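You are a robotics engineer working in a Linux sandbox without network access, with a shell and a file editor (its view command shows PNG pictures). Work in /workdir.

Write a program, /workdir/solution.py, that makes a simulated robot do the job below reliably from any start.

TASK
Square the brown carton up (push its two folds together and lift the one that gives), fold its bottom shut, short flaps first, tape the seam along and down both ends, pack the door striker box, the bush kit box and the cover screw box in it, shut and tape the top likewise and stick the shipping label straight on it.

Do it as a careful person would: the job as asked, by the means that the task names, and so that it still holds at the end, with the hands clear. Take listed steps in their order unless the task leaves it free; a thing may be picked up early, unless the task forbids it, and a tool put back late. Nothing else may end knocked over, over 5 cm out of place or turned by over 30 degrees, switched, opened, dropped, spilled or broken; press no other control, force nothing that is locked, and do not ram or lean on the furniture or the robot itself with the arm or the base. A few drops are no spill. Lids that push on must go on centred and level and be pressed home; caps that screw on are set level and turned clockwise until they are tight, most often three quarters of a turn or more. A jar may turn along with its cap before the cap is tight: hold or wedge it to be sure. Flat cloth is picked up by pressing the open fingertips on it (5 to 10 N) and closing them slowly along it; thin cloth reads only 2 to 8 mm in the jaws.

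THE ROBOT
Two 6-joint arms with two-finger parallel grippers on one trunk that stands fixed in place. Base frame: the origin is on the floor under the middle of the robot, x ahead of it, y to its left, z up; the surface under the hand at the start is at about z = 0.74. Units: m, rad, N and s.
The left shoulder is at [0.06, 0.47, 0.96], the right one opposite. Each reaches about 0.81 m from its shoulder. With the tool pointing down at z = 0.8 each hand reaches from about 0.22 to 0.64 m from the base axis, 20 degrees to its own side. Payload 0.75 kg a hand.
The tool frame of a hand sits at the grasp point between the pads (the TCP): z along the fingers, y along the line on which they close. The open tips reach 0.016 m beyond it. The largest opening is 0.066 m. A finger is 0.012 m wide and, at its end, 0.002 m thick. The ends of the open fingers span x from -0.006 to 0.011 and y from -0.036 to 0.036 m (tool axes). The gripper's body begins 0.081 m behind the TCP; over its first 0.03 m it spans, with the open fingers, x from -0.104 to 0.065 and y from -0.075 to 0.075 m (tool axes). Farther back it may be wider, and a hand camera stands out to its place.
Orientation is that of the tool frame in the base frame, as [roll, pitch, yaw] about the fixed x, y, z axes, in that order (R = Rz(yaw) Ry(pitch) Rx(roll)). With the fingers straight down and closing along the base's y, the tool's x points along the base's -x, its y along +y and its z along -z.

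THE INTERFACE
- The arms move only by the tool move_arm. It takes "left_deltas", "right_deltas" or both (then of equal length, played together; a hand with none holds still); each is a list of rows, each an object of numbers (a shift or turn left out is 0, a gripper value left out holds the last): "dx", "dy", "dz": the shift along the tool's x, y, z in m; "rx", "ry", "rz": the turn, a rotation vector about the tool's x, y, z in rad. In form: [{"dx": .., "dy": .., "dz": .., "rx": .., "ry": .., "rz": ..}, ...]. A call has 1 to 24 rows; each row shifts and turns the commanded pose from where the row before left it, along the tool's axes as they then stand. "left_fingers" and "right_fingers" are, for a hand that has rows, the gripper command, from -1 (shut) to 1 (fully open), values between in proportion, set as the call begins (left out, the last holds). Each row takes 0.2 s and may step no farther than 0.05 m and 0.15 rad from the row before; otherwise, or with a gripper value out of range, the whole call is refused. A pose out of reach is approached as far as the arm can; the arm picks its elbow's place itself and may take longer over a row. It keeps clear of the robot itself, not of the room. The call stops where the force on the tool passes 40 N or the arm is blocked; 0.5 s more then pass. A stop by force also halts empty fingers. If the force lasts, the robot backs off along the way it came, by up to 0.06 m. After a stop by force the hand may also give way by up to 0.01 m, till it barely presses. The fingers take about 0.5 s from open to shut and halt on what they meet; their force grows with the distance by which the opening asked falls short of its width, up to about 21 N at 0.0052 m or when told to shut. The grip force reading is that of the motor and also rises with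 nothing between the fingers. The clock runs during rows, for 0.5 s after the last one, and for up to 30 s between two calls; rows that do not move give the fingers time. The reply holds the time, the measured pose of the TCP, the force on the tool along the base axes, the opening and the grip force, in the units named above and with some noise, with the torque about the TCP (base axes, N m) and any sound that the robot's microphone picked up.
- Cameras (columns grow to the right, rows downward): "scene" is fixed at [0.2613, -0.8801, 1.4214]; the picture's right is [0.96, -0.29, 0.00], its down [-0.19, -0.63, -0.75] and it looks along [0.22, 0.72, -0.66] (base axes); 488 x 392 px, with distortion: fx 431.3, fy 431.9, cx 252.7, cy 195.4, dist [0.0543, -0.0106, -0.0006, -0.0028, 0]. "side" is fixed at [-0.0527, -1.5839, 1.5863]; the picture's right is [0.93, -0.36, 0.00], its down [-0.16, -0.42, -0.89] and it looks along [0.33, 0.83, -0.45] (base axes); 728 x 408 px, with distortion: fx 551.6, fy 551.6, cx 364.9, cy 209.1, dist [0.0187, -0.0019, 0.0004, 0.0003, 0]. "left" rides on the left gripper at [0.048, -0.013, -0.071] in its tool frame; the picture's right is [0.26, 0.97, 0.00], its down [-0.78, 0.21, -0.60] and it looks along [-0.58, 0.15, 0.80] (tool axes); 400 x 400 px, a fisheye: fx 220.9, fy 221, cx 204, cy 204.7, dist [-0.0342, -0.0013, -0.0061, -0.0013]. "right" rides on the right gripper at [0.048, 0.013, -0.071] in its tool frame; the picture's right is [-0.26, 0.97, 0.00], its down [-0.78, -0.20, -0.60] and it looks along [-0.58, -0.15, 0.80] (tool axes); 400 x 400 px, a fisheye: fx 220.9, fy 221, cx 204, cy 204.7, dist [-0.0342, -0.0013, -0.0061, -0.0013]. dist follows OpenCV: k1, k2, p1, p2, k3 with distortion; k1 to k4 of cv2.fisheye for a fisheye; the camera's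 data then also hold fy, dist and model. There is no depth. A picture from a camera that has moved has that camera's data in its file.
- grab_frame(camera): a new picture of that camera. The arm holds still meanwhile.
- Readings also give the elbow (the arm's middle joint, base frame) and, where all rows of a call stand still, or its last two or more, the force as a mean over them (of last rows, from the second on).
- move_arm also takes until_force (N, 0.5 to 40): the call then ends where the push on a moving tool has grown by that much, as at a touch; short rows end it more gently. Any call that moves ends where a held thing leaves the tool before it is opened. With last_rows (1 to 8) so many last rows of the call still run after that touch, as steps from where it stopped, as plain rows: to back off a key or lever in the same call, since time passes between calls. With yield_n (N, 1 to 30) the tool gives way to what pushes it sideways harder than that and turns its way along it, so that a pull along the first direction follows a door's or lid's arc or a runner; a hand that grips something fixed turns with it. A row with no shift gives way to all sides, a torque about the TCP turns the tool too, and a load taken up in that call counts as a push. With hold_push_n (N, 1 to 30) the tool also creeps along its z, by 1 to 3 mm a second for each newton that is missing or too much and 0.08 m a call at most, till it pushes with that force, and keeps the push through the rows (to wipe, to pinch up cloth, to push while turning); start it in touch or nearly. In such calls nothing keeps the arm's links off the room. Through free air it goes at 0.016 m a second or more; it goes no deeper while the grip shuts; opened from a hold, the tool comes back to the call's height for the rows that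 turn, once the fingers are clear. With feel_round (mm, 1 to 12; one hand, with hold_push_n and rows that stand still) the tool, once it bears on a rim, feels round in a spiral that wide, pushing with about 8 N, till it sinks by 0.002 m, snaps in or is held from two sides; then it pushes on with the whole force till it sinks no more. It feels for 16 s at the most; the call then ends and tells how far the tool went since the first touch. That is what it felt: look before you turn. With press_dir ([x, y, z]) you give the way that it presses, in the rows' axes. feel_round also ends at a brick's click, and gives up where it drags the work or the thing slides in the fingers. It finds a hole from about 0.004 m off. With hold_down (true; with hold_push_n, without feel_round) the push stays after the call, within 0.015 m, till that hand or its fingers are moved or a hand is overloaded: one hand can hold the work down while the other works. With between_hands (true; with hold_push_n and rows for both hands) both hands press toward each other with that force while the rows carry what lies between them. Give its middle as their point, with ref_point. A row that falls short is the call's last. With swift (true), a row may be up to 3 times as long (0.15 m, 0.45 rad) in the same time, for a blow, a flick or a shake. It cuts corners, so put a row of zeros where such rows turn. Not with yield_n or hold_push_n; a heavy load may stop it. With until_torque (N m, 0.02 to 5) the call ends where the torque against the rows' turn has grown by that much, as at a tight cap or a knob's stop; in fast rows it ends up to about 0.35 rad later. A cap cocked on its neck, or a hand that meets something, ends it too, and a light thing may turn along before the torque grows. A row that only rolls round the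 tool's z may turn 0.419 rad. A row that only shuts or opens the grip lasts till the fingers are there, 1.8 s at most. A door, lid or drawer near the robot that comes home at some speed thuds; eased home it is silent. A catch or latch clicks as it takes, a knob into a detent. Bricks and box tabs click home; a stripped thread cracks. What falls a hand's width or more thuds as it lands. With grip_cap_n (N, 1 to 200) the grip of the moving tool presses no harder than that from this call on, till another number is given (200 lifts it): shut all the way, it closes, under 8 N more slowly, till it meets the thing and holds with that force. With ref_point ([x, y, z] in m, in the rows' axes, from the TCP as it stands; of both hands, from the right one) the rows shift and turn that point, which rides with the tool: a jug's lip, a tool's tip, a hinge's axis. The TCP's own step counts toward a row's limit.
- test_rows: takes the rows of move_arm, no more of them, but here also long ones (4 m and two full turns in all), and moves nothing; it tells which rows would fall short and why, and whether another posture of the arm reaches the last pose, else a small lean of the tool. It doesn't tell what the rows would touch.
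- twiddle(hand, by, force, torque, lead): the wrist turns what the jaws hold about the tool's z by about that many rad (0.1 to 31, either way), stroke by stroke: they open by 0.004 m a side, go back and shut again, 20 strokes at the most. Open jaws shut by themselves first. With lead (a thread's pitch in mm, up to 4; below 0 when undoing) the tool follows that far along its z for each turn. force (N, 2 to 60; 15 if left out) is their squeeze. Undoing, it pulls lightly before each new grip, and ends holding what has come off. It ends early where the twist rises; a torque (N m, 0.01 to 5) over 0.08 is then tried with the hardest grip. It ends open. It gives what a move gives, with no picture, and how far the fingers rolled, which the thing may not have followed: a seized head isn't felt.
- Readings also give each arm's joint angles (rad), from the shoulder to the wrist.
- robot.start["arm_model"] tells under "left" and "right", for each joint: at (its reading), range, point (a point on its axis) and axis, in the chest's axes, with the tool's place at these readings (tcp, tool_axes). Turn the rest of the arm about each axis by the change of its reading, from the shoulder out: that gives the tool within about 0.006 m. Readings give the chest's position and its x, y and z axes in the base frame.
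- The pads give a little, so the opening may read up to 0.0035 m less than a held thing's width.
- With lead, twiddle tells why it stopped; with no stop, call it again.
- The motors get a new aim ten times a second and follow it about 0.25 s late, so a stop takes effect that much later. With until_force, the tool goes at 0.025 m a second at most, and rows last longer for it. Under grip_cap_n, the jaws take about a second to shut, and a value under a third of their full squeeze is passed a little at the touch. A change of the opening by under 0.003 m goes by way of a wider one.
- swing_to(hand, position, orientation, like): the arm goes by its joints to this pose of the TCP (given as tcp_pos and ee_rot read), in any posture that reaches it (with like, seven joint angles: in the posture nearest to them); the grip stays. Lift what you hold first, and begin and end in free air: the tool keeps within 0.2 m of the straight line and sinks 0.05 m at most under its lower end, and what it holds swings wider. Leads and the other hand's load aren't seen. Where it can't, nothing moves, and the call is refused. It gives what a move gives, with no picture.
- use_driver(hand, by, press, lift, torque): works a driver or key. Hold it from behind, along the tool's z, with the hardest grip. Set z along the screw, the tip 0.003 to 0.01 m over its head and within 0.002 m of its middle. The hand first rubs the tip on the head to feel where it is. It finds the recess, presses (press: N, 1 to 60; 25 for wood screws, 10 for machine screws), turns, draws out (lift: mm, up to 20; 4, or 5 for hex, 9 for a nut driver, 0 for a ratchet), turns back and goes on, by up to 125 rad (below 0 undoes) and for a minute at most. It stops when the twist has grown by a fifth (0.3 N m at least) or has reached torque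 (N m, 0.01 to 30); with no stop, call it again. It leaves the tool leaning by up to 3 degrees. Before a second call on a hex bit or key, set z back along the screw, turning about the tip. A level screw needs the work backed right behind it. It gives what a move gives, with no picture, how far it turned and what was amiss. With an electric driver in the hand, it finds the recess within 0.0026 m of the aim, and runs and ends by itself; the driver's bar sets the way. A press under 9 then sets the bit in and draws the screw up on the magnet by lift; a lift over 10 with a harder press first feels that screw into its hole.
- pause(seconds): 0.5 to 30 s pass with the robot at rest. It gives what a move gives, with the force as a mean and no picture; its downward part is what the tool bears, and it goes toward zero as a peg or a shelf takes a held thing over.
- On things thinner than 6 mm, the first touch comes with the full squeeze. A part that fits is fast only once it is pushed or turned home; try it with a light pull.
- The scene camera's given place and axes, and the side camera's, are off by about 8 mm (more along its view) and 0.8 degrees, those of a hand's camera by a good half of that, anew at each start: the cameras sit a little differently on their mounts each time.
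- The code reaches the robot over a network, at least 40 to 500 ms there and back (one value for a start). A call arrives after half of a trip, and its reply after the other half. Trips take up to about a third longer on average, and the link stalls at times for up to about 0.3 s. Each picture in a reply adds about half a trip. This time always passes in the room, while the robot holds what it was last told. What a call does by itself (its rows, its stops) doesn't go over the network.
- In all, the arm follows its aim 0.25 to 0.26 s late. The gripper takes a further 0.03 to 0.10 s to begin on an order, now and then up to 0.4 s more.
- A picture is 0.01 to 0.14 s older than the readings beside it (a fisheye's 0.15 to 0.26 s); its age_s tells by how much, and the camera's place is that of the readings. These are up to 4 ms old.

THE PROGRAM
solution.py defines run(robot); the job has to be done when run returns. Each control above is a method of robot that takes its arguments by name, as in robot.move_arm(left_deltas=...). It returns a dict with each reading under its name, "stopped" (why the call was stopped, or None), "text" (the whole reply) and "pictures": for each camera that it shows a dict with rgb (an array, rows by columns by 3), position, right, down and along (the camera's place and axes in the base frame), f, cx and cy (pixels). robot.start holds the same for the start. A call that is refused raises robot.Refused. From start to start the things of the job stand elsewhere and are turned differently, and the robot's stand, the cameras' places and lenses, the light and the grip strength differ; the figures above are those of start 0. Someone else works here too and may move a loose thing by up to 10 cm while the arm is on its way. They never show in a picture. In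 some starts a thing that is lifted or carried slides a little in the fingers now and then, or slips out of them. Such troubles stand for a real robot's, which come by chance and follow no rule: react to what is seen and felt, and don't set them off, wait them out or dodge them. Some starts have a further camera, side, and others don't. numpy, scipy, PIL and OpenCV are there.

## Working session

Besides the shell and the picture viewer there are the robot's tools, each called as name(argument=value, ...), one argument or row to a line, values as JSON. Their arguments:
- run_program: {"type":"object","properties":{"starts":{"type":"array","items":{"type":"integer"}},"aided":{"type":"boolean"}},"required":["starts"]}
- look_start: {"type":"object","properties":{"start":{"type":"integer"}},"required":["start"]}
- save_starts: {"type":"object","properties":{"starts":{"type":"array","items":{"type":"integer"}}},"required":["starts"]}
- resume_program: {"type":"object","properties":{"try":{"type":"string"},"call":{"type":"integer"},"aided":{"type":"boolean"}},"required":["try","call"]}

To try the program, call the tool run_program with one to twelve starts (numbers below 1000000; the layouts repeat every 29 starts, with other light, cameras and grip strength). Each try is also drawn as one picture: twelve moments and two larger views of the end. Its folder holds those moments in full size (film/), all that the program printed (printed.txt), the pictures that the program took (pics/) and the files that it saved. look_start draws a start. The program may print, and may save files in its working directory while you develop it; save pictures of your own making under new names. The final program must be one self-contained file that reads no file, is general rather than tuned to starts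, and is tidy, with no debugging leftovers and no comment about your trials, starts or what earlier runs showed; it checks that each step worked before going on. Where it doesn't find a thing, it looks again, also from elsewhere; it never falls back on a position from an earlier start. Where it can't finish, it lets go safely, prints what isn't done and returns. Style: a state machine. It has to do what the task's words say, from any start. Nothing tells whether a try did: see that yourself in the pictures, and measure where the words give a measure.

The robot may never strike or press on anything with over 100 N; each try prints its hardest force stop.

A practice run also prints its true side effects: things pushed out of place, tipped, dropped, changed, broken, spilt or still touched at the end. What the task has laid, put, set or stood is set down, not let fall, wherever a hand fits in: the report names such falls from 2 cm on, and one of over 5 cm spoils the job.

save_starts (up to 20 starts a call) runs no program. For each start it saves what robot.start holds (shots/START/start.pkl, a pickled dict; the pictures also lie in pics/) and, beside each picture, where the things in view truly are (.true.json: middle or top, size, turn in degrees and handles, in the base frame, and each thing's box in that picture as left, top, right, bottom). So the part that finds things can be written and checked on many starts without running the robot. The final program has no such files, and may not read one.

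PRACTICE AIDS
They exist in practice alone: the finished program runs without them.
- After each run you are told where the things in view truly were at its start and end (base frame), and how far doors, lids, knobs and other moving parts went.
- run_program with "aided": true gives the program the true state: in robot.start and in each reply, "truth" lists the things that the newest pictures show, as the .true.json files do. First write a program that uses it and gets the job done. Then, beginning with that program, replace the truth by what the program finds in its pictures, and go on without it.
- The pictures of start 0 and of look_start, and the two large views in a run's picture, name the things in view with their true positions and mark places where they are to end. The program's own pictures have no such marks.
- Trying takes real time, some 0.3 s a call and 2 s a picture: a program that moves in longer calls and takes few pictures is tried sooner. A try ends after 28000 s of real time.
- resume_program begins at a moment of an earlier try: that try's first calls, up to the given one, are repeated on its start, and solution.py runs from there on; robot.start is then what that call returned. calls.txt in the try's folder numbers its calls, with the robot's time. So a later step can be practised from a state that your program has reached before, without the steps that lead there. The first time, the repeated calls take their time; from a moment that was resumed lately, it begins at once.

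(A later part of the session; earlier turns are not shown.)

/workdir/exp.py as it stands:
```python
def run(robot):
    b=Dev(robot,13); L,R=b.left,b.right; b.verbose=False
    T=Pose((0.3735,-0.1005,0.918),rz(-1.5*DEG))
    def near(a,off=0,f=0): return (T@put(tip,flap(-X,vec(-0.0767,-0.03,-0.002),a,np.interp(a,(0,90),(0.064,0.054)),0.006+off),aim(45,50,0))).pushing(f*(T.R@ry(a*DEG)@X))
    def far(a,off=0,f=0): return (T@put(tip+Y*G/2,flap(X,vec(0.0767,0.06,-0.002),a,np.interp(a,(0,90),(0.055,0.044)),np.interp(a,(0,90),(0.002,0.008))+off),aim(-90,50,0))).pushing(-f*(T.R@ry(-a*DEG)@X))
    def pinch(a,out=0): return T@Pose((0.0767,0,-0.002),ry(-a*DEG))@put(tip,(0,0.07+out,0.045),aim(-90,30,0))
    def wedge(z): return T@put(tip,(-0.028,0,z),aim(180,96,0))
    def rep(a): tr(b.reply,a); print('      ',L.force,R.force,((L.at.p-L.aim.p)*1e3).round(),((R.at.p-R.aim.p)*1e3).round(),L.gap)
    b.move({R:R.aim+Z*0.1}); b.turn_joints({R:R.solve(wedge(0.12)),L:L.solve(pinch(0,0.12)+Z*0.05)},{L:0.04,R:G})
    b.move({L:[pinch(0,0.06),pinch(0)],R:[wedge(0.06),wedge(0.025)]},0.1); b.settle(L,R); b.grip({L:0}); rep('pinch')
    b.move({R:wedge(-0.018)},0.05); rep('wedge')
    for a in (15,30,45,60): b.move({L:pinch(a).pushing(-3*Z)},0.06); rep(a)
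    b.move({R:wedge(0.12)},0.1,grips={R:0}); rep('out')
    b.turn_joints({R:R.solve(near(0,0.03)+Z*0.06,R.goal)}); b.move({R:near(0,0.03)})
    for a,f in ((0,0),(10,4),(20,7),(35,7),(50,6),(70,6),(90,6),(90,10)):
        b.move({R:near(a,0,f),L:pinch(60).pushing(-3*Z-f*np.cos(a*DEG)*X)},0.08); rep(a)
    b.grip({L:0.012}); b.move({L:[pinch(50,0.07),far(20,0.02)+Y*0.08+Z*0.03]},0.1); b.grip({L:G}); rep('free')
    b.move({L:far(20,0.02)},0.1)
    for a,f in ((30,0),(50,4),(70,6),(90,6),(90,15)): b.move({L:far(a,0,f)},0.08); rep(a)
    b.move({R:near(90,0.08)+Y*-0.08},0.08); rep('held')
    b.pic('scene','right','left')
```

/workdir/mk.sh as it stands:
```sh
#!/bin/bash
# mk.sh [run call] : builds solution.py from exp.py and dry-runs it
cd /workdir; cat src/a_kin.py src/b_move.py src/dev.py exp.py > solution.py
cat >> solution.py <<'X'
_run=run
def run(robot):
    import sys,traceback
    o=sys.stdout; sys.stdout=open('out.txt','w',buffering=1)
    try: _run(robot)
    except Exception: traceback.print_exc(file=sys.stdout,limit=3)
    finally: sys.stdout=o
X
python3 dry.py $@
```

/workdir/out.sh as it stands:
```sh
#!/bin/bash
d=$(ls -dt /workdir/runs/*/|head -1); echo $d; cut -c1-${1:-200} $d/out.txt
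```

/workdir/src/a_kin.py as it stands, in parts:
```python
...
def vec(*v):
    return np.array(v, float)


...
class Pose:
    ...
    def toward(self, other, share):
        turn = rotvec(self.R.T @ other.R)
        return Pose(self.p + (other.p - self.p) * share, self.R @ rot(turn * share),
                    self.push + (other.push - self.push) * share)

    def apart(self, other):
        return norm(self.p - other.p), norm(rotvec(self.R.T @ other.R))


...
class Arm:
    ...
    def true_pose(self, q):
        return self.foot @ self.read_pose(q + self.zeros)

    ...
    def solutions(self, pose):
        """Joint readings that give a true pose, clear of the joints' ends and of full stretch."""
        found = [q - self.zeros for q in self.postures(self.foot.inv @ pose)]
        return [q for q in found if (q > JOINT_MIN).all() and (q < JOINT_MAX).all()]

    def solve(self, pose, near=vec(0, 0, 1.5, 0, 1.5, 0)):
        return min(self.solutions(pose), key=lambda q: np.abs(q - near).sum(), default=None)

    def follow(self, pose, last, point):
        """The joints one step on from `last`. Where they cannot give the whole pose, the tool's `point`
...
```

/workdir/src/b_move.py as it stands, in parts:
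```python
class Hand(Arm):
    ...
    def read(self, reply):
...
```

```bash
cd /workdir; cat src/a_kin.py src/b_move.py src/dev.py
```

```text
import cv2
import numpy as np
from scipy.optimize import least_squares
from scipy.spatial.transform import Rotation

LEFT, RIGHT = HANDS = ('left', 'right')
X, Y, Z = np.eye(3)
DEG = np.pi / 180
BENCH = 0.74


class Trouble(Exception):
    """A step did not come out as it has to."""


# ---------------------------------------------------------------- geometry

def vec(*v):
    return np.array(v, float)


def norm(v):
    return float(np.linalg.norm(v))


def unit(v):
    return np.asarray(v, float) / norm(v)


def wrap(a, period=2 * np.pi):
    return (a + period / 2) % period - period / 2


def rot(v):
    return Rotation.from_rotvec(v).as_matrix()


def rotvec(R):
    return Rotation.from_matrix(R).as_rotvec()


def rx(a):
    c, s = np.cos(a), np.sin(a)
    return np.array([[1, 0, 0], [0, c, -s], [0, s, c]])


def ry(a):
    c, s = np.cos(a), np.sin(a)
    return np.array([[c, 0, s], [0, 1, 0], [-s, 0, c]])


def rz(a):
    c, s = np.cos(a), np.sin(a)
    return np.array([[c, -s, 0], [s, c, 0], [0, 0, 1]])


def axes(z, x=None, y=None):
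    """The rotation with this z whose x (or y) is nearest to the one given."""
    z = unit(z)
    y = unit(np.cross(z, x if y is None else np.cross(y, z)))
    return np.stack([np.cross(y, z), y, z], 1)


def aim(heading, dip, roll=0):
    """Tool axes from degrees; at roll 0 the jaws close level and the hand camera is underneath."""
    return rz(heading * DEG) @ ry((90 + dip) * DEG) @ rz(roll * DEG)


class Pose:
    """A frame. `a @ b` chains two of them, `a(points)` maps points out of it."""

    def __init__(self, p=(0, 0, 0), R=None, push=(0, 0, 0)):
        self.p = np.array(p, float)
        self.R = np.eye(3) if R is None else R
        self.push = np.array(push, float)

    def pushing(self, force):
        """The same pose, for a tool that is to bear on something with this force."""
        return Pose(self.p, self.R, force)

    def __matmul__(self, other):
        return Pose(self.p + self.R @ other.p, self.R @ other.R)

    def __call__(self, *points):
        return np.asarray(points[0] if len(points) == 1 else points, float) @ self.R.T + self.p

    def __add__(self, shift):
        return Pose(self.p + shift, self.R, self.push)

    @property
    def inv(self):
        return Pose(-self.R.T @ self.p, self.R.T)

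    @property
    def yaw(self):
        return float(np.arctan2(self.R[1, 0], self.R[0, 0]))

    def toward(self, other, share):
        turn = rotvec(self.R.T @ other.R)
        return Pose(self.p + (other.p - self.p) * share, self.R @ rot(turn * share),
                    self.push + (other.push - self.push) * share)

    def apart(self, other):
        return norm(self.p - other.p), norm(rotvec(self.R.T @ other.R))


def put(point, where, R):
    """The frame with axes R that has its own `point` at `where`."""
    return Pose(np.asarray(where, float) - R @ np.asarray(point, float), R)


def on_bench(x, y, yaw):
    return Pose((x, y, BENCH), rz(yaw))


# ---------------------------------------------------------------- arms

UPPER_ARM, ELBOW_SET, FOREARM, HAND = 0.30585, 0.19596, 0.3, 0.1998
JOINT_MIN = vec(-3.0, -1.77, 0.42, -3.0, -1.78, -3.0)
JOINT_MAX = vec(3.0, 1.17, 3.05, 3.0, 2.15, 3.0)
GIVE = vec(10, 2.4, 2.4, 9, 8, 9) * 1e-3            # rad that a joint yields per N m
STICTION = vec(3.7, 11, 7.5, 3, 2, 4.5) * 1e-3      # rad that a moving joint trails by
LENS = {LEFT: Pose((0.048, -0.0128, -0.0705), rot([-0.5438, -0.4187, 1.2638])),
        RIGHT: Pose((0.048, 0.0128, -0.0705), rot([-0.4482, -0.5825, 1.7582]))}


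class Arm:
    """Kinematics of one arm. `errors` holds 6 joint zeros, the shift (3) and lean (2) of its
    foot and the shift (3) and lean (2) of its camera; with them, poses are true ones."""

    def __init__(self, side):
        self.side = side
        self.sign = 1.0 if side == RIGHT else -1.0
        self.shoulder = vec(0.06, -0.47 * self.sign, 0.96)
        self.set_errors(np.zeros(16))

    def set_errors(self, e):
        self.errors = e.copy()
        self.zeros = e[:6].copy()
        self.foot = put(self.shoulder, self.shoulder + e[6:9], rx(e[9]) @ ry(e[10]))
        self.lens = Pose(LENS[self.side].p + e[11:14], rx(e[14]) @ ry(e[15]) @ LENS[self.side].R)

    def chain(self, q):
        """Elbow, wrist, the six joint axes and the tool, as the motors reckon them."""
        base = rz(self.sign * q[0])
        elbow = self.shoulder + base @ ry(q[1] + ELBOW_SET)[:, 2] * UPPER_ARM
        fore = base @ ry(q[1] + q[2]) @ rz(self.sign * q[3])
        wrist = elbow + fore[:, 2] * FOREARM
        R = fore @ ry(q[4]) @ rz(self.sign * q[5])
        s = self.sign
        joints = np.array([s * Z, base[:, 1], base[:, 1], s * fore[:, 2], fore[:, 1], s * R[:, 2]])
        return elbow, wrist, joints, Pose(wrist + R[:, 2] * HAND, R)

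    def read_pose(self, q):
        return self.chain(q)[3]

    def true_pose(self, q):
        return self.foot @ self.read_pose(q + self.zeros)

    def jacobian(self, q, point=(0, 0, 0)):
        elbow, wrist, joints, tool = self.chain(q)
        pivots = np.array([self.shoulder, self.shoulder, elbow, wrist, wrist, wrist])
        return np.vstack([np.cross(joints, tool(point) - pivots).T, joints.T])

    def postures(self, pose):
        """Both wrist postures for a pose as the motors reckon it."""
        d = pose.p - pose.R[:, 2] * HAND - self.shoulder
        c = (d @ d - UPPER_ARM ** 2 - FOREARM ** 2) / (2 * UPPER_ARM * FOREARM)
        if abs(c) > 1:
            return []
        bend, heading = np.arccos(c), np.arctan2(d[1], d[0])
        lean = np.arctan2(np.hypot(d[0], d[1]), d[2]) - np.arctan2(FOREARM * np.sin(bend), UPPER_ARM + FOREARM * c)
        M, s = (rz(heading) @ ry(lean + bend)).T @ pose.R, self.sign
        return [vec(s * heading, lean - ELBOW_SET, bend + ELBOW_SET, s * np.arctan2(k * M[1, 2], k * M[0, 2]),
                    k * np.arccos(np.clip(M[2, 2], -1, 1)), s * np.arctan2(k * M[2, 1], -k * M[2, 0]))
                for k in (1, -1)]

    def solutions(self, pose):
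        """Joint readings that give a true pose, clear of the joints' ends and of full stretch."""
        found = [q - self.zeros for q in self.postures(self.foot.inv @ pose)]
        return [q for q in found if (q > JOINT_MIN).all() and (q < JOINT_MAX).all()]

    def solve(self, pose, near=vec(0, 0, 1.5, 0, 1.5, 0)):
        return min(self.solutions(pose), key=lambda q: np.abs(q - near).sum(), default=None)

    def follow(self, pose, last, point):
        """The joints one step on from `last`. Where they cannot give the whole pose, the tool's `point`
        keeps its place and the tool leans."""
        q = self.solve(pose, last)
        if q is not None and np.abs(q - last).max() < 0.3:
            return q

        def miss(q):
            at = self.true_pose(q)
            return np.r_[(at(point) - pose(point)) * 100, rotvec(at.R.T @ pose.R), (q - last) * 0.1]

        last = np.clip(last, JOINT_MIN + 1e-6, JOINT_MAX - 1e-6)
        bounds = np.maximum(JOINT_MIN, last - 0.3), np.minimum(JOINT_MAX, last + 0.3)
        fit = least_squares(miss, last, bounds=bounds, max_nfev=30)
        return fit.x if norm(fit.fun[:3]) < 0.2 and norm(fit.fun[3:6]) < 0.3 else None

    def sag(self, q, load):
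        """How far the joints yield to the arm's weight and to a load (kg, its middle in tool axes)."""
        torque = -9.8 * (0.9 * self.jacobian(q, (0, 0, -0.11))[2] + load[0] * self.jacobian(q, load[1])[2])
        forearm = 1.33 * np.sin(q[1] + q[2])
        return GIVE * (torque + vec(0, forearm + 3.97 * np.sin(q[1] + ELBOW_SET), forearm, 0, 0, 0))


class Hand(Arm):
    """An arm in use: what it reads, where it is meant to be and what it was last told."""

    def __init__(self, side, reply):
        super().__init__(side)
        self.load = (0.0, np.zeros(3))
        self.bears_at = vec(0, 0, 0.016)
        self.trim = np.zeros(6)
        self.trail = np.zeros(6)
        self.push = np.zeros(3)
        self.read(reply)
        self.goal, self.told = self.q.copy(), self.reading

    def read(self, reply):
        s = self.side
        self.reading = Pose(reply[s + '_tcp_pos'], Rotation.from_euler('xyz', reply[s + '_ee_rot']).as_matrix())
        q = np.delete(np.array(reply[s + '_joint angles'], float), 2)
        J = self.jacobian(q)[:3]
        self.q = q + J.T @ np.linalg.solve(J @ J.T + 0.01 * np.eye(3), self.reading.p - self.read_pose(q).p)
        self.gap = reply[s + '_finger_gap']
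        self.force = np.array(reply[s + '_contact_force'], float)

    @property
    def at(self):
        return self.true_pose(self.q)

    @property
    def aim(self):
        return self.true_pose(self.goal).pushing(self.push)

    def command(self, q, push=np.zeros(3)):
        """The pose to ask for so that the joints, moving on from their last goal, come to rest at q."""
        self.trail = np.clip(self.trail + (q - self.goal) / 0.002, -1, 1)
        self.goal, self.push = q, push
        bearing = GIVE * (push @ self.jacobian(q, self.bears_at)[:3])
        return self.read_pose(q - self.sag(q, self.load) + bearing + STICTION * self.trail + self.trim)


class Body:
    """Moves the two hands along paths of true poses."""

    def __init__(self, robot):
        self.robot = robot
        self.reply = robot.start
        self.hands = {side: Hand(side, robot.start) for side in HANDS}
        self.left, self.right = self.hands[LEFT], self.hands[RIGHT]

    def take(self, reply, moved):
        self.reply = reply
        for hand in self.hands.values():
            hand.read(reply)
        if reply['stopped']:
            for hand in moved:
                hand.goal, hand.trim, hand.trail = hand.q.copy(), np.zeros(6), np.zeros(6)
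                hand.told = hand.command(hand.goal)

    def play(self, tracks, grips=None, **options):
        """Runs joint tracks ({hand: [(q, push), ...]}, of one length); False if the robot stopped on the way."""
        poses = {hand: [hand.told] + [hand.command(*step) for step in track] for hand, track in tracks.items()}
        rows = {hand: [] for hand in tracks}
        for i in range(1, len(next(iter(poses.values())))):
            parts = max(int(max(d / 0.049, a / 0.148)) + 1 for d, a in (p[i - 1].apart(p[i]) for p in poses.values()))
            for hand, p in poses.items():
                for k in range(parts):
                    step = p[i - 1].toward(p[i], k / parts).inv @ p[i - 1].toward(p[i], (k + 1) / parts)
                    values = map(float, [*step.p, *rotvec(step.R)])
                    rows[hand].append(dict(zip(('dx', 'dy', 'dz', 'rx', 'ry', 'rz'), values)))
        for hand, gap in (grips or {}).items():
            options[hand.side + '_fingers'] = float(np.clip(gap / 0.033 - 1, -1, 1))
        for hand, p in poses.items():
            hand.told = p[-1]
        for i in range(0, len(next(iter(rows.values()))), 24):
            deltas = {hand.side + '_deltas': r[i:i + 24] for hand, r in rows.items()}
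            self.take(self.robot.move_arm(**deltas, **options), tracks)
            if self.reply['stopped']:
                return False
        return True

    def tracks(self, paths, speed):
        """Joint tracks that follow straight lines through the given poses."""
        paths = {hand: [hand.aim] + (p if isinstance(p, list) else [p]) for hand, p in paths.items()}
        tracks = {hand: [(hand.goal, hand.push)] for hand in paths}
        for i in range(1, len(next(iter(paths.values())))):
            spans = [p[i - 1].apart(p[i]) for p in paths.values()]
            count = max(int(max(d / (0.2 * speed), a / min(0.14, 1.6 * speed)) - 1e-6) + 1 for d, a in spans)
            for hand, p in paths.items():
                for k in range(count):
                    pose = p[i - 1].toward(p[i], (k + 1) / count)
                    q = hand.follow(pose, tracks[hand][-1][0], hand.bears_at)
                    if q is None:
                        raise Trouble(f'the {hand.side} hand cannot follow its path at {pose.p.round(3)}')
                    tracks[hand].append((q, pose.push))
        return {hand: track[1:] for hand, track in tracks.items()}

    def move(self, paths, speed=0.15, grips=None, **options):
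        return self.play(self.tracks(paths, speed), grips, **options)

    def grip(self, grips, rows=1, **options):
        return self.play({hand: [(hand.goal, hand.push)] * rows for hand in grips}, grips, **options)

    def turn_joints(self, goals, grips=None):
        """Goes by the joints, in free air."""
        count = 1
        for hand, q in goals.items():
            hand.trim = np.zeros(6)
            poses = [hand.read_pose(hand.goal + (q - hand.goal) * s) for s in np.linspace(0, 1, 9)]
            need = max(max(d / 0.045, a / 0.14) for d, a in (a.apart(b) for a, b in zip(poses, poses[1:])))
            count = max(count, int(8 * need) + 1, int(np.abs(q - hand.goal).max() / 0.2) + 1)
        shares = np.arange(1, count + 1) / count
        return self.play({hand: [(hand.goal + (q - hand.goal) * s,) for s in shares] for hand, q in goals.items()}, grips)

    def swing(self, hand, q):
        hand.trim = np.zeros(6)
        before = hand.goal, hand.trail
        pose = hand.command(q)
        try:
            reply = self.robot.swing_to(hand=hand.side, position=pose.p.tolist(), like=np.insert(q, 2, 0).tolist(),
                                        orientation=Rotation.from_matrix(pose.R).as_euler('xyz').tolist())
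        except self.robot.Refused as refusal:
            hand.goal, hand.trail = before
            raise Trouble(str(refusal))
        hand.told = pose
        self.take(reply, [hand])

    def settle(self, *hands):
        """Takes out what is left of the servo error of hands that touch nothing."""
        for _ in range(2):
            off = [hand for hand in hands if hand.at.apart(hand.aim)[0] > 0.0015]
            if not off:
                break
            for hand in off:
                hand.trim += np.clip(hand.goal - hand.q, -0.02, 0.02)
            self.play({hand: [(hand.goal, hand.push)] for hand in off})


import pickle, time
np.set_printoptions(linewidth=200, suppress=True)
def tr(r,tag=''):
    T=r.get('truth') or []; o=[]
    for t in sorted(T,key=lambda t:t['name']):
        n=t['name']
        if 'now' in t:
            if abs(t['now'])>=1 and n[-9:] not in('back wall',): o.append(''.join(w[0] for w in n.split()[2:])+'=%g'%t['now'])
        elif n in('brown carton','red tape gun'): o.append(f"{n.split()[-1]} {t['centre']} y{t['yaw']:g} t{t['tilt']}")
        elif 'tape' in n: o.append(str(t))
    print('   T',tag,' '.join(o))
class Dev(Body):
    verbose=True
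    def __init__(s,robot,start=None):
        super().__init__(robot); s.log=[]; s.t=time.time()
        if start is not None:
            cal=pickle.load(open('/workdir/cal.pkl','rb'))
            for h in HANDS: s.hands[h].set_errors(cal[start,h])
        s.mem={}; s.dry=type(robot).__name__=='Dry'
        if s.dry and robot.dry:
            for h in HANDS: s.hands[h].__dict__.update(robot.dry[h])
            s.mem=robot.dry['mem']
        elif robot.start['t']>0:
            import glob,os
            key=s.key(robot.start)
            got=pickle.load(open('/workdir/resume.pkl','rb'))
            for h in HANDS:
                s.hands[h].__dict__.update(got[h])
                if norm(s.hands[h].reading.p-robot.start[h+'_tcp_pos'])>0.006: raise Trouble('STATE MISMATCH')
                s.hands[h].read(robot.start)
            s.mem=got['mem']
    def key(s,r): return np.r_[r['t']*0.01,r['left_tcp_pos'],r['right_tcp_pos']]
    def keep(s):
        with open('states.pkl','ab') as f: pickle.dump((s.key(s.reply),dict({h:dict(s.hands[h].__dict__) for h in HANDS},mem=s.mem)),f)
    def take(s,reply,moved):
        aims={h:h.aim for h in moved}
        if s.dry:
            for h in moved: h.q=h.goal.copy(); print(h.side[0],h.aim.p.round(3),h.q.round(2))
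            return
        super().take(reply,moved); s.keep()
        extra=[l for l in reply['text'].split('\n') if not l.startswith(('t:','left_','right_','chest','right joints','left joints','stops so far'))]
        if s.verbose or extra:
            for h in moved:
                print(h.side[0],reply['t'],'r%.0f'%(time.time()-s.t),aims[h].p.round(3),'e',((h.at.p-aims[h].p)*1e3).round(0),(rotvec(h.at.R@aims[h].R.T)/DEG).round(0),'F',h.force.round(0),'g%.1f'%(h.gap*1e3),extra or '')
    def to(s,hand,pose,near=None):
        q=hand.solve(pose) if near is None else hand.solve(pose,near)
        if q is None: raise Trouble(f'no ik {hand.side} {pose.p}')
        s.swing(hand,q)
    def pic(s,*cams):
        if s.dry: return s.reply
        for c in cams:
            r=s.robot.grab_frame(camera=c); s.log.append(dict(kind='pic',cam=c,pic=r['pictures'][c],truth=r.get('truth'),q={k:h.q for k,h in s.hands.items()},errors={k:h.errors for k,h in s.hands.items()},gap={k:h.gap for k,h in s.hands.items()}))
        tr(r,'pic'); pickle.dump(s.log,open('log.pkl','wb')); return r

import sys as _sys, types as _types
_m=_types.ModuleType('devpose'); _m.Pose=Pose; Pose.__module__='devpose'; _sys.modules['devpose']=_m
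ROLLER=vec(0.142,-0.051,0.002); tip=vec(0,0,0.016)
def gunR(h,n,phi):
    gz=-vec(np.cos(h*DEG),np.sin(h*DEG),0); t=-np.cross(gz,n)
    return axes(gz,x=np.cos(phi*DEG)*n+np.sin(phi*DEG)*t)
def eye(hand,frm,at,up=Z):
    """tool pose whose camera at frm sees `at` in its free direction, upright"""
    Rc=axes(vec(-0.22,-0.06*hand.sign,0.97),x=X); Rw=axes(np.subtract(at,frm),x=up)
    return put(hand.lens.p,frm,Rw@Rc.T)
def flap(out,hinge,a,r,off=0.002):
    a=a*DEG; return hinge+r*(Z*np.cos(a)-out*np.sin(a))+off*(out*np.cos(a)+Z*np.sin(a))
G=0.066
```

```bash
cd /workdir; cat dry.py; ./mk.sh runs/039_start13 70 2>&1 | tail -50; cat exp_tape.py
```

```text
import sys,pickle,runpy
m=runpy.run_path('/workdir/solution.py')
class Dry:
    class Refused(Exception): pass
    start=pickle.load(open('/workdir/shots/13/start.pkl','rb')); dry=None
    def __getattr__(s,n): return lambda **k: dict(s.start,text='')
r=Dry()
if len(sys.argv)>2:
    d='/workdir/runs/'+sys.argv[1]; t=float(open(d+'/calls.txt').read().split('\n')[int(sys.argv[2])-1].split()[1])
    with open(d+'/states.pkl','rb') as f:
        while True:
            try: k,st=pickle.load(f)
            except Exception: break
            if k[0]*100<t+0.1: r.dry=st
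pickle.dump(r.dry,open('/workdir/resume.pkl','wb'))
try: m['_run'](r); print('DRY OK')
except Exception as e:
    import traceback; print('DRY FAIL',repr(e),[l.line for l in traceback.extract_tb(e.__traceback__)[1:3]])
Traceback (most recent call last):
  File "/workdir/dry.py", line 9, in <module>
    d='/workdir/runs/'+sys.argv[1]; t=float(open(d+'/calls.txt').read().split('\n')[int(sys.argv[2])-1].split()[1])
                                            ~~~~^^^^^^^^^^^^^^^^
FileNotFoundError: [Errno 2] No such file or directory: '/workdir/runs/runs/039_start13/calls.txt'
def run(robot):
    b=Dev(robot,13); L,R=b.left,b.right
    T=Pose((0.479,-0.516,0.93),rz(11*DEG)@ry(37*DEG)).inv@Pose((0.437,-0.542,0.959),rz(10*DEG)@ry(1*DEG)@axes(-Z,x=-X))
    R.load=(0.6,T.inv(0,0,0)); R.bears_at=T.inv(ROLLER)
    t=rz(-25*DEG)@Y; p0=vec(0.45,-0.33,0.7645)
    def P(s,h,phi,f=0): return (put(ROLLER,p0+t*s+Z*h,gunR(-25,-Z,phi))@T).pushing(-Z*f)
    b.move({L:L.aim.pushing((0,0,0))+Z*0.12,R:R.aim.pushing((0,0,0))+Z*0.03})
    b.to(L,eye(L,(0.33,-0.1,0.87),(0.47,-0.29,0.78))); b.pic('left')
    b.to(R,P(0,0.05,-20)); print(R.q); b.pic('left')
    b.move({R:[P(0,0,-20),P(0,0,-20,6)]},0.03); b.pic('left')
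    for s in (0.04,0.08):
        b.move({R:P(s,0,-20,6)},0.03); b.pic('left')
    b.move({R:P(0.08,0.04,-20)},0.03); b.pic('left')
    b.move({R:P(0.08,0.04,30)},0.03); b.pic('left')
    b.move({R:P(0.14,0.02,40)},0.03); b.pic('left')
```

```bash
cd /workdir; ./mk.sh 039_start13 70 2>&1 | tail -50
```

```text
       [ 1.1 -4.2  1.3] [2.6 3.  1.9] [0. 0. 0.] [0. 0. 0.] 0.0
r [ 0.304 -0.136  0.988] [ 1.03 -0.15  2.16 -0.37  0.47  0.59]
l [ 0.408 -0.018  0.946] [ 0.85  0.41  1.74  1.77  0.26 -3.  ]
   T 20 
       [ 1.1 -4.2  1.3] [2.6 3.  1.9] [0. 0. 0.] [0. 0. 0.] 0.0
r [ 0.318 -0.136  0.981] [ 0.99 -0.12  2.15 -0.34  0.43  0.53]
l [ 0.408 -0.018  0.946] [ 0.85  0.41  1.74  1.77  0.26 -3.  ]
   T 35 
       [ 1.1 -4.2  1.3] [2.6 3.  1.9] [0. 0. 0.] [0. 0. 0.] 0.0
r [ 0.329 -0.137  0.97 ] [ 0.96 -0.08  2.15 -0.32  0.39  0.5 ]
l [ 0.408 -0.018  0.946] [ 0.85  0.41  1.74  1.77  0.26 -3.  ]
   T 50 
       [ 1.1 -4.2  1.3] [2.6 3.  1.9] [0. 0. 0.] [0. 0. 0.] 0.0
r [ 0.339 -0.137  0.953] [ 0.93 -0.03  2.16 -0.33  0.32  0.49]
l [ 0.408 -0.018  0.946] [ 0.85  0.41  1.74  1.77  0.26 -3.  ]
   T 70 
       [ 1.1 -4.2  1.3] [2.6 3.  1.9] [0. 0. 0.] [0. 0. 0.] 0.0
r [ 0.343 -0.137  0.934] [ 0.92  0.01  2.18 -0.39  0.26  0.55]
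l [ 0.408 -0.018  0.946] [ 0.85  0.41  1.74  1.77  0.26 -3.  ]
   T 90 
       [ 1.1 -4.2  1.3] [2.6 3.  1.9] [0. 0. 0.] [0. 0. 0.] 0.0
r [ 0.343 -0.137  0.934] [ 0.92  0.01  2.18 -0.39  0.26  0.55]
l [ 0.408 -0.018  0.946] [ 0.85  0.41  1.74  1.77  0.26 -3.  ]
   T 90 
       [ 1.1 -4.2  1.3] [2.6 3.  1.9] [0. 0. 0.] [0. 0. 0.] 0.0
l [ 0.408 -0.018  0.946] [ 0.85  0.41  1.74  1.77  0.26 -3.  ]
l [0.423 0.049 1.015] [ 0.67  0.36  1.38  0.7   0.97 -1.24]
l [0.423 0.049 1.015] [ 0.67  0.36  1.38  0.7   0.97 -1.24]
   T free 
       [ 1.1 -4.2  1.3] [2.6 3.  1.9] [0. 0. 0.] [0. 0. 0.] 0.0
l [ 0.423 -0.031  0.986] [ 0.8   0.59  1.09  0.6   0.96 -1.04]
l [ 0.397 -0.031  0.975] [ 0.84  0.53  1.24  0.62  0.87 -1.06]
   T 30 
       [ 1.1 -4.2  1.3] [2.6 3.  1.9] [0. 0. 0.] [0. 0. 0.] 0.0
l [ 0.385 -0.03   0.964] [ 0.85  0.51  1.31  0.63  0.82 -1.08]
   T 50 
       [ 1.1 -4.2  1.3] [2.6 3.  1.9] [0. 0. 0.] [0. 0. 0.] 0.0
l [ 0.378 -0.03   0.95 ] [ 0.86  0.5   1.36  0.65  0.77 -1.1 ]
   T 70 
       [ 1.1 -4.2  1.3] [2.6 3.  1.9] [0. 0. 0.] [0. 0. 0.] 0.0
l [ 0.375 -0.03   0.936] [ 0.87  0.51  1.4   0.68  0.74 -1.13]
   T 90 
       [ 1.1 -4.2  1.3] [2.6 3.  1.9] [0. 0. 0.] [0. 0. 0.] 0.0
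l [ 0.375 -0.03   0.936] [ 0.87  0.51  1.4   0.68  0.74 -1.13]
   T 90 
       [ 1.1 -4.2  1.3] [2.6 3.  1.9] [0. 0. 0.] [0. 0. 0.] 0.0
r [ 0.343 -0.217  1.014] [ 0.73 -0.32  2.22  0.05  0.52 -0.02]
   T held 
       [ 1.1 -4.2  1.3] [2.6 3.  1.9] [0. 0. 0.] [0. 0. 0.] 0.0
DRY OK
```

```bash
cd /workdir; python3 - <<'E'
s=open('src/a_kin.py').read()
s=s.replace('''    def sag(self, q, load):''','''    def entry(self, poses, near=vec(0, 0, 1.5, 0, 1.5, 0), point=vec(0, 0, 0.016)):
        """The posture for the first pose from which the others are best followed, and its cost."""
        best = None, np.inf
        for first in self.solutions(poses[0]):
            q, cost = first, 0.1 * np.abs(first - near).sum()
            for a, b in zip(poses, poses[1:]):
                far, turn = a.apart(b)
                count = int(max(far / 0.03, turn / 0.14)) + 1
                for k in range(count):
                    pose = a.toward(b, (k + 1) / count)
                    last, q = q, None if q is None else self.follow(pose, q, point)
                    if q is not None:
                        cost += 0.2 * np.abs(q - last).sum() + 30 * self.true_pose(q).apart(pose)[1]
            if q is not None and cost < best[1]:
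                best = first, cost
        return best

    def sag(self, q, load):''')
open('src/a_kin.py','w').write(s)
s=open('exp.py').read()
s=s.replace("L:L.solve(pinch(0,0.12)+Z*0.05)","L:L.entry([pinch(0,0.12)+Z*0.05,pinch(0),pinch(30),pinch(60),pinch(50,0.07),far(20,0.02)])[0]")
open('exp.py','w').write(s)
E
./mk.sh 039_start13 70 2>&1 | grep -E '^l|DRY'
```

```text
l [0.456 0.101 1.019] [ 0.46  0.33  1.59 -1.95 -1.08  1.41]
l [ 0.452 -0.019  0.969] [ 0.67  0.59  1.33 -1.94 -0.88  1.51]
l [ 0.452 -0.019  0.969] [ 0.67  0.59  1.33 -1.94 -0.88  1.51]
l [ 0.439 -0.018  0.967] [ 0.73  0.5   1.51 -1.81 -0.68  1.15]
l [ 0.426 -0.018  0.962] [ 0.78  0.44  1.66 -1.48 -0.52  0.62]
l [ 0.415 -0.018  0.953] [ 0.83  0.43  1.79 -0.91 -0.47 -0.15]
l [ 0.406 -0.017  0.942] [ 0.87  0.45  1.88 -0.44 -0.6  -0.82]
l [ 0.406 -0.017  0.942] [ 0.87  0.45  1.88 -0.44 -0.6  -0.82]
l [ 0.406 -0.017  0.942] [ 0.87  0.45  1.88 -0.44 -0.6  -0.82]
l [ 0.406 -0.017  0.942] [ 0.87  0.45  1.88 -0.44 -0.6  -0.82]
l [ 0.406 -0.017  0.942] [ 0.87  0.45  1.88 -0.44 -0.6  -0.82]
l [ 0.406 -0.017  0.942] [ 0.87  0.45  1.88 -0.44 -0.6  -0.82]
l [ 0.406 -0.017  0.942] [ 0.87  0.45  1.88 -0.44 -0.6  -0.82]
l [ 0.406 -0.017  0.942] [ 0.87  0.45  1.88 -0.44 -0.6  -0.82]
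l [ 0.406 -0.017  0.942] [ 0.87  0.45  1.88 -0.44 -0.6  -0.82]
l [ 0.406 -0.017  0.942] [ 0.87  0.45  1.88 -0.44 -0.6  -0.82]
l [0.423 0.05  1.014] [ 0.64  0.34  1.46 -2.3  -1.01  1.71]
l [0.423 0.05  1.014] [ 0.64  0.34  1.46 -2.3  -1.01  1.71]
l [ 0.423 -0.031  0.986] [ 0.8   0.59  1.09 -2.54 -1.05  2.1 ]
l [ 0.397 -0.031  0.975] [ 0.84  0.53  1.24 -2.52 -0.96  2.08]
l [ 0.385 -0.03   0.964] [ 0.85  0.51  1.31 -2.51 -0.91  2.06]
l [ 0.378 -0.03   0.95 ] [ 0.86  0.5   1.36 -2.49 -0.86  2.04]
l [ 0.375 -0.03   0.936] [ 0.87  0.51  1.4  -2.47 -0.83  2.01]
l [ 0.375 -0.03   0.936] [ 0.87  0.51  1.4  -2.47 -0.83  2.01]
DRY OK
```

resume_program(
  try="039_start13",
  call=70,
  aided=true,
)

```text
start 13: the program ran to its end; ended at 244 s after 34 calls; force stops 0; side effects: sp carton back bottom is still touched; picture: runs/043_start13/film.png
truly, at the start (base frame, m): brown carton middle [0.44, -0.125, 0.742], turned -90.0 degrees; door striker box middle [0.323, 0.072, 0.761], turned -169.0 degrees; brown carton inside top [0.395, -0.125, 0.818], turned -90.0 degrees; bush kit box middle [0.507, 0.082, 0.758], turned -10.0 degrees; cover screw box middle [0.472, 0.201, 0.755], turned -42.0 degrees; shipping label middle [0.588, 0.13, 0.815], turned -90.0 degrees; brown carton left bottom flap middle [0.355, -0.09, 0.748], turned to 0.0 degrees (shut 90.0, open 0.0); brown carton front bottom flap middle [0.351, -0.125, 0.742], turned to 0.0 degrees (shut 90.0, open 0.0); brown carton left wall middle [0.44, -0.09, 0.748], turned to 2.0 degrees (shut 90.0, open 0.0); brown carton back bottom flap middle [0.351, -0.275, 0.751], turned to 0.0 degrees (shut 90.0, open 0.0); brown carton back wall middle [0.44, -0.275, 0.751], turned to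 178.0 degrees (shut 90.0, open 0.0); brown carton right bottom flap middle [0.355, -0.31, 0.744], turned to -0.0 degrees (shut 90.0, open 0.0); brown carton left top flap middle [0.525, -0.09, 0.748], turned to 0.0 degrees (shut 90.0, open 0.0); brown carton right wall middle [0.44, -0.31, 0.744], turned to 2.0 degrees (shut 90.0, open 0.0); brown carton front top flap middle [0.529, -0.125, 0.742], turned to 0.0 degrees (shut 90.0, open 0.0); brown carton back top flap middle [0.529, -0.275, 0.751], turned to 0.0 degrees (shut 90.0, open 0.0)
truly, at the end (base frame, m): brown carton middle [0.335, -0.107, 0.866], turned -60.0 degrees; door striker box middle [0.323, 0.072, 0.761], turned -169.0 degrees; brown carton inside top [0.402, -0.069, 0.911], turned -60.0 degrees; bush kit box middle [0.507, 0.082, 0.758], turned -10.0 degrees; cover screw box middle [0.472, 0.201, 0.755], turned -42.0 degrees; shipping label middle [0.588, 0.13, 0.815], turned -90.0 degrees; brown carton left bottom flap middle [0.365, -0.005, 0.913], turned to 90.0 degrees (shut 90.0, open 0.0); brown carton back bottom flap middle [0.435, -0.049, 0.917], turned to 90.3 degrees (shut 90.0, open 0.0); brown carton front bottom flap middle [0.337, -0.106, 0.955], turned to 2.6 degrees (shut 90.0, open 0.0); brown carton left wall middle [0.346, 0.028, 0.866], turned to 89.8 degrees (shut 90.0, open 0.0); brown carton back wall middle [0.469, -0.03, 0.866], turned to 90.2 degrees (shut 90.0, open 0.0); brown carton right bottom flap middle [0.438, -0.133, 0.913], turned to 90.0 degrees (shut 90.0, open 0.0); brown carton left top flap middle [0.346, 0.028, 0.781], turned to 0.0 degrees (shut 90.0, open 0.0); brown carton right wall middle [0.458, -0.166, 0.866], turned to 89.8 degrees (shut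 90.0, open 0.0); brown carton front top flap middle [0.335, -0.107, 0.778], turned to 0.4 degrees (shut 90.0, open 0.0); brown carton back top flap middle [0.468, -0.031, 0.778], turned to 0.3 degrees (shut 90.0, open 0.0)
truly, parts that move: brown carton left bottom flap turns from 90 (shut) to 0 (open) degrees: 0 at the start, 0 to 94.9 on the way, 90 at the end; brown carton front bottom flap turns from 90 (shut) to 0 (open) degrees: 0 at the start, -1.3 to 15.3 on the way, 2.6 at the end; brown carton left wall turns from 90 (shut) to 0 (open) degrees: 2 at the start, 2 to 89.8 on the way, 89.8 at the end; brown carton back bottom flap turns from 90 (shut) to 0 (open) degrees: 0 at the start, -1.3 to 90.3 on the way, 90.3 at the end; brown carton back wall turns from 90 (shut) to 0 (open) degrees: 178 at the start, 90.2 to 178 on the way, 90.2 at the end; brown carton right bottom flap turns from 90 (shut) to 0 (open) degrees: -0 at the start, -0 to 102.7 on the way, 90 at the end; brown carton left top flap turns from 90 (shut) to 0 (open) degrees: 0 at the start, 0 to 0 on the way, 0 at the end; brown carton right wall turns from 90 (shut) to 0 (open) degrees: 2 at the start, 2 to 89.8 on the way, 89.8 at the end
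```

```bash
cd /workdir; ./out.sh 200
```

```text
/workdir/runs/043_start13/
   T pinch carton [0.296, -0.096, 0.867] y-91 t90 fbf=-1.3 ftf=1 lbf=80.2 lw=87.4 rbf=89.7 rw=87.4
       [-5.2  3.6 -0.4] [0.3 0.  1.8] [ 0. -1.  0.] [ 1. -0.  0.] 0.0023
   T wedge carton [0.296, -0.095, 0.866] y-91 t90 fbf=-1.3 lbf=94.9 lw=87.4 rbf=101.2 rw=87.4
       [-3.1  4.3 -0.5] [0.2 0.  2.7] [ 1. -1.  0.] [ 0. -1.  2.] 0.0023
   T 15 carton [0.297, -0.094, 0.866] y-91 t90 bbf=12.9 fbf=-1.3 ftf=1.1 lbf=94.9 lw=87.7 rbf=102.1 rw=87.7
       [ 6.5 -3.7  2. ] [0.4 0.5 3.2] [2. 1. 1.] [ 1. -0.  1.] 0.0023
   T 30 carton [0.297, -0.094, 0.866] y-91 t90 bbf=27.2 fbf=-1.3 lbf=94.9 lw=87.7 rbf=102.3 rw=87.7
       [ 4.2 -3.8  2.3] [ 0.4 -0.4  2.7] [2. 1. 1.] [ 0. -0.  1.] 0.0027
   T 45 carton [0.297, -0.094, 0.867] y-92 t90 bbf=42.5 fbf=-1.3 lbf=94.9 lw=87.6 rbf=102.6 rw=87.6
       [ 3.8 -3.6 -0.1] [-0.1 -1.1  1.3] [ 2. -0.  1.] [ 1. -1.  1.] 0.0027
   T 60 carton [0.297, -0.094, 0.866] y-92 t90 bbf=57.8 fbf=-1.3 lbf=94.8 lw=87.6 rbf=102.7 rw=87.6
       [ 1.7 -1.2  3.1] [ 0.4 -0.3  3.2] [ 1. -0.  1.] [ 1. -1.  1.] 0.0027
   T out carton [0.297, -0.094, 0.866] y-92 t90 bbf=58.2 fbf=-1.3 lbf=86.2 lw=87.6 rbf=88.9 rw=87.6
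       [ 0.9 -1.7  4.9] [-3.  -5.5 -3.2] [ 1. -0.  1.] [ 0. -0.  0.] 0.0023
   T 0 carton [0.297, -0.094, 0.866] y-92 t90 bbf=59 fbf=-1.3 lbf=86.3 lw=87.6 rbf=88.9 rw=87.6
       [ 0.8 -0.7  3.9] [-3.  -3.6 -0.9] [ 1. -0. -0.] [-1.  0. -1.] 0.0023
   T 10 carton [0.297, -0.094, 0.866] y-91 t90 bbf=59.2 fbf=6.5 lbf=86.4 lw=87.6 rbf=88.9 rw=87.6
       [ 4.2 -0.3  3.7] [-6.8 -2.4 -0.1] [ 0. -0. -0.] [-1.  0. -2.] 0.0023
   T 20 carton [0.298, -0.096, 0.866] y-91 t90 bbf=59.8 fbf=13.8 lbf=86.6 lw=87.9 rbf=88.9 rw=87.9
       [5.  0.3 3.3] [-8.8 -3.9  1.1] [ 1. -0. -1.] [-3.  0. -2.] 0.0023
   T 35 carton [0.309, -0.106, 0.866] y-85 t90 bbf=60.1 fbf=15.3 lbf=86.6 lw=87.9 rbf=88.8 rw=87.9
       [ 5.5 -0.2  3. ] [-9.3 -3.7  1.2] [ 3.  1. -1.] [-5.  1. -4.] 0.0027
   T 50 carton [0.32, -0.108, 0.866] y-81 t90 bbf=60.8 btf=1.5 fbf=14.1 lbf=86.7 lw=87.9 rbf=88.9 rw=87.9
       [4.4 2.3 2.1] [-9.6 -4.8  1.2] [ 9.  6. -1.] [-8.  3. -4.] 0.0027
   T 70 carton [0.332, -0.109, 0.866] y-77 t90 bbf=61.3 btf=1.7 fbf=8.2 lbf=86.6 lw=87.7 rbf=88.9 rw=87.7
       [5.5 0.5 2.8] [-7.2  0.2  4. ] [15. 10. -2.] [-11.   3.  -7.] 0.0031
   T 90 carton [0.337, -0.108, 0.866] y-77 t90 bbf=61.5 btf=2.7 fbf=2.8 ftf=-1.8 lbf=86.6 lw=87.5 rbf=88.9 rw=87.5
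       [4.5 1.3 2. ] [-7.9 -1.7  8.3] [18. 13. -2.] [-11.   4.  -4.] 0.0031
   T 90 carton [0.337, -0.108, 0.866] y-77 t90 bbf=61.4 btf=2.7 fbf=2.7 ftf=-1.9 lbf=86.5 lw=87.5 rbf=88.9 rw=87.5
       [4.8 1.  2.2] [-7.9 -1.9  8.3] [18. 13. -2.] [-11.   4.  -4.] 0.0031
   T free carton [0.345, -0.101, 0.866] y-70 t90 bbf=29.8 fbf=2.6 lbf=83.8 lw=89.5 rbf=85.1 rw=89.5
       [-3.5  2.5 -0.8] [0.5 0.5 2.5] [ 0.  0. -0.] [ -3.  -4. -10.] 0.0659
   T 30 carton [0.338, -0.106, 0.866] y-64 t90 bbf=34.5 fbf=2.6 lbf=84.5 lw=89.4 rbf=85.9 rw=89.4
       [ 6.6 -4.9  2. ] [ 0.1 -0.3  2.5] [11.  5.  3.] [ -3.  -4. -11.] 0.0659
   T 50 carton [0.336, -0.107, 0.866] y-61 t90 bbf=52.3 fbf=2.6 lbf=86.1 lw=88.6 rbf=88.1 rw=88.6
       [ 6.3 -4.6  3. ] [-0.7 -0.9  2.3] [7. 3. 3.] [ -3.  -4. -11.] 0.0659
   T 70 carton [0.335, -0.107, 0.866] y-60 t90 bbf=64.1 fbf=2.6 lbf=87.4 lw=88.6 rbf=88.6 rw=88.6
       [ 6.  -3.9  5.6] [-0.3 -1.1  1.8] [7. 2. 7.] [ -3.  -4. -11.] 0.0659
   T 90 carton [0.335, -0.107, 0.866] y-60 t90 bbf=80.2 fbf=2.6 lbf=88.9 lw=88.8 rbf=89.2 rw=88.8
       [ 2.1 -2.   7.4] [0.1 0.5 2.8] [5. 0. 7.] [ -3.  -4. -11.] 0.0659
   T 90 carton [0.335, -0.107, 0.866] y-60 t90 bbf=90.3 fbf=2.6 lbf=90 lw=89.8 rbf=90 rw=89.8
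       [ 1.  -1.   9.3] [-0.3 -1.1  2.4] [ 3.  2. -2.] [ -3.  -5. -11.] 0.0659
   T held carton [0.335, -0.107, 0.866] y-60 t90 bbf=90.3 fbf=2.6 lbf=90 lw=89.8 rbf=90 rw=89.8
       [0.8 0.  9.2] [-0.1  0.8 -2.7] [ 3.  2. -2.] [-1.  1.  2.] 0.0659
   T pic carton [0.335, -0.107, 0.866] y-60 t90 bbf=90.3 fbf=2.6 lbf=90 lw=89.8 rbf=90 rw=89.8
```

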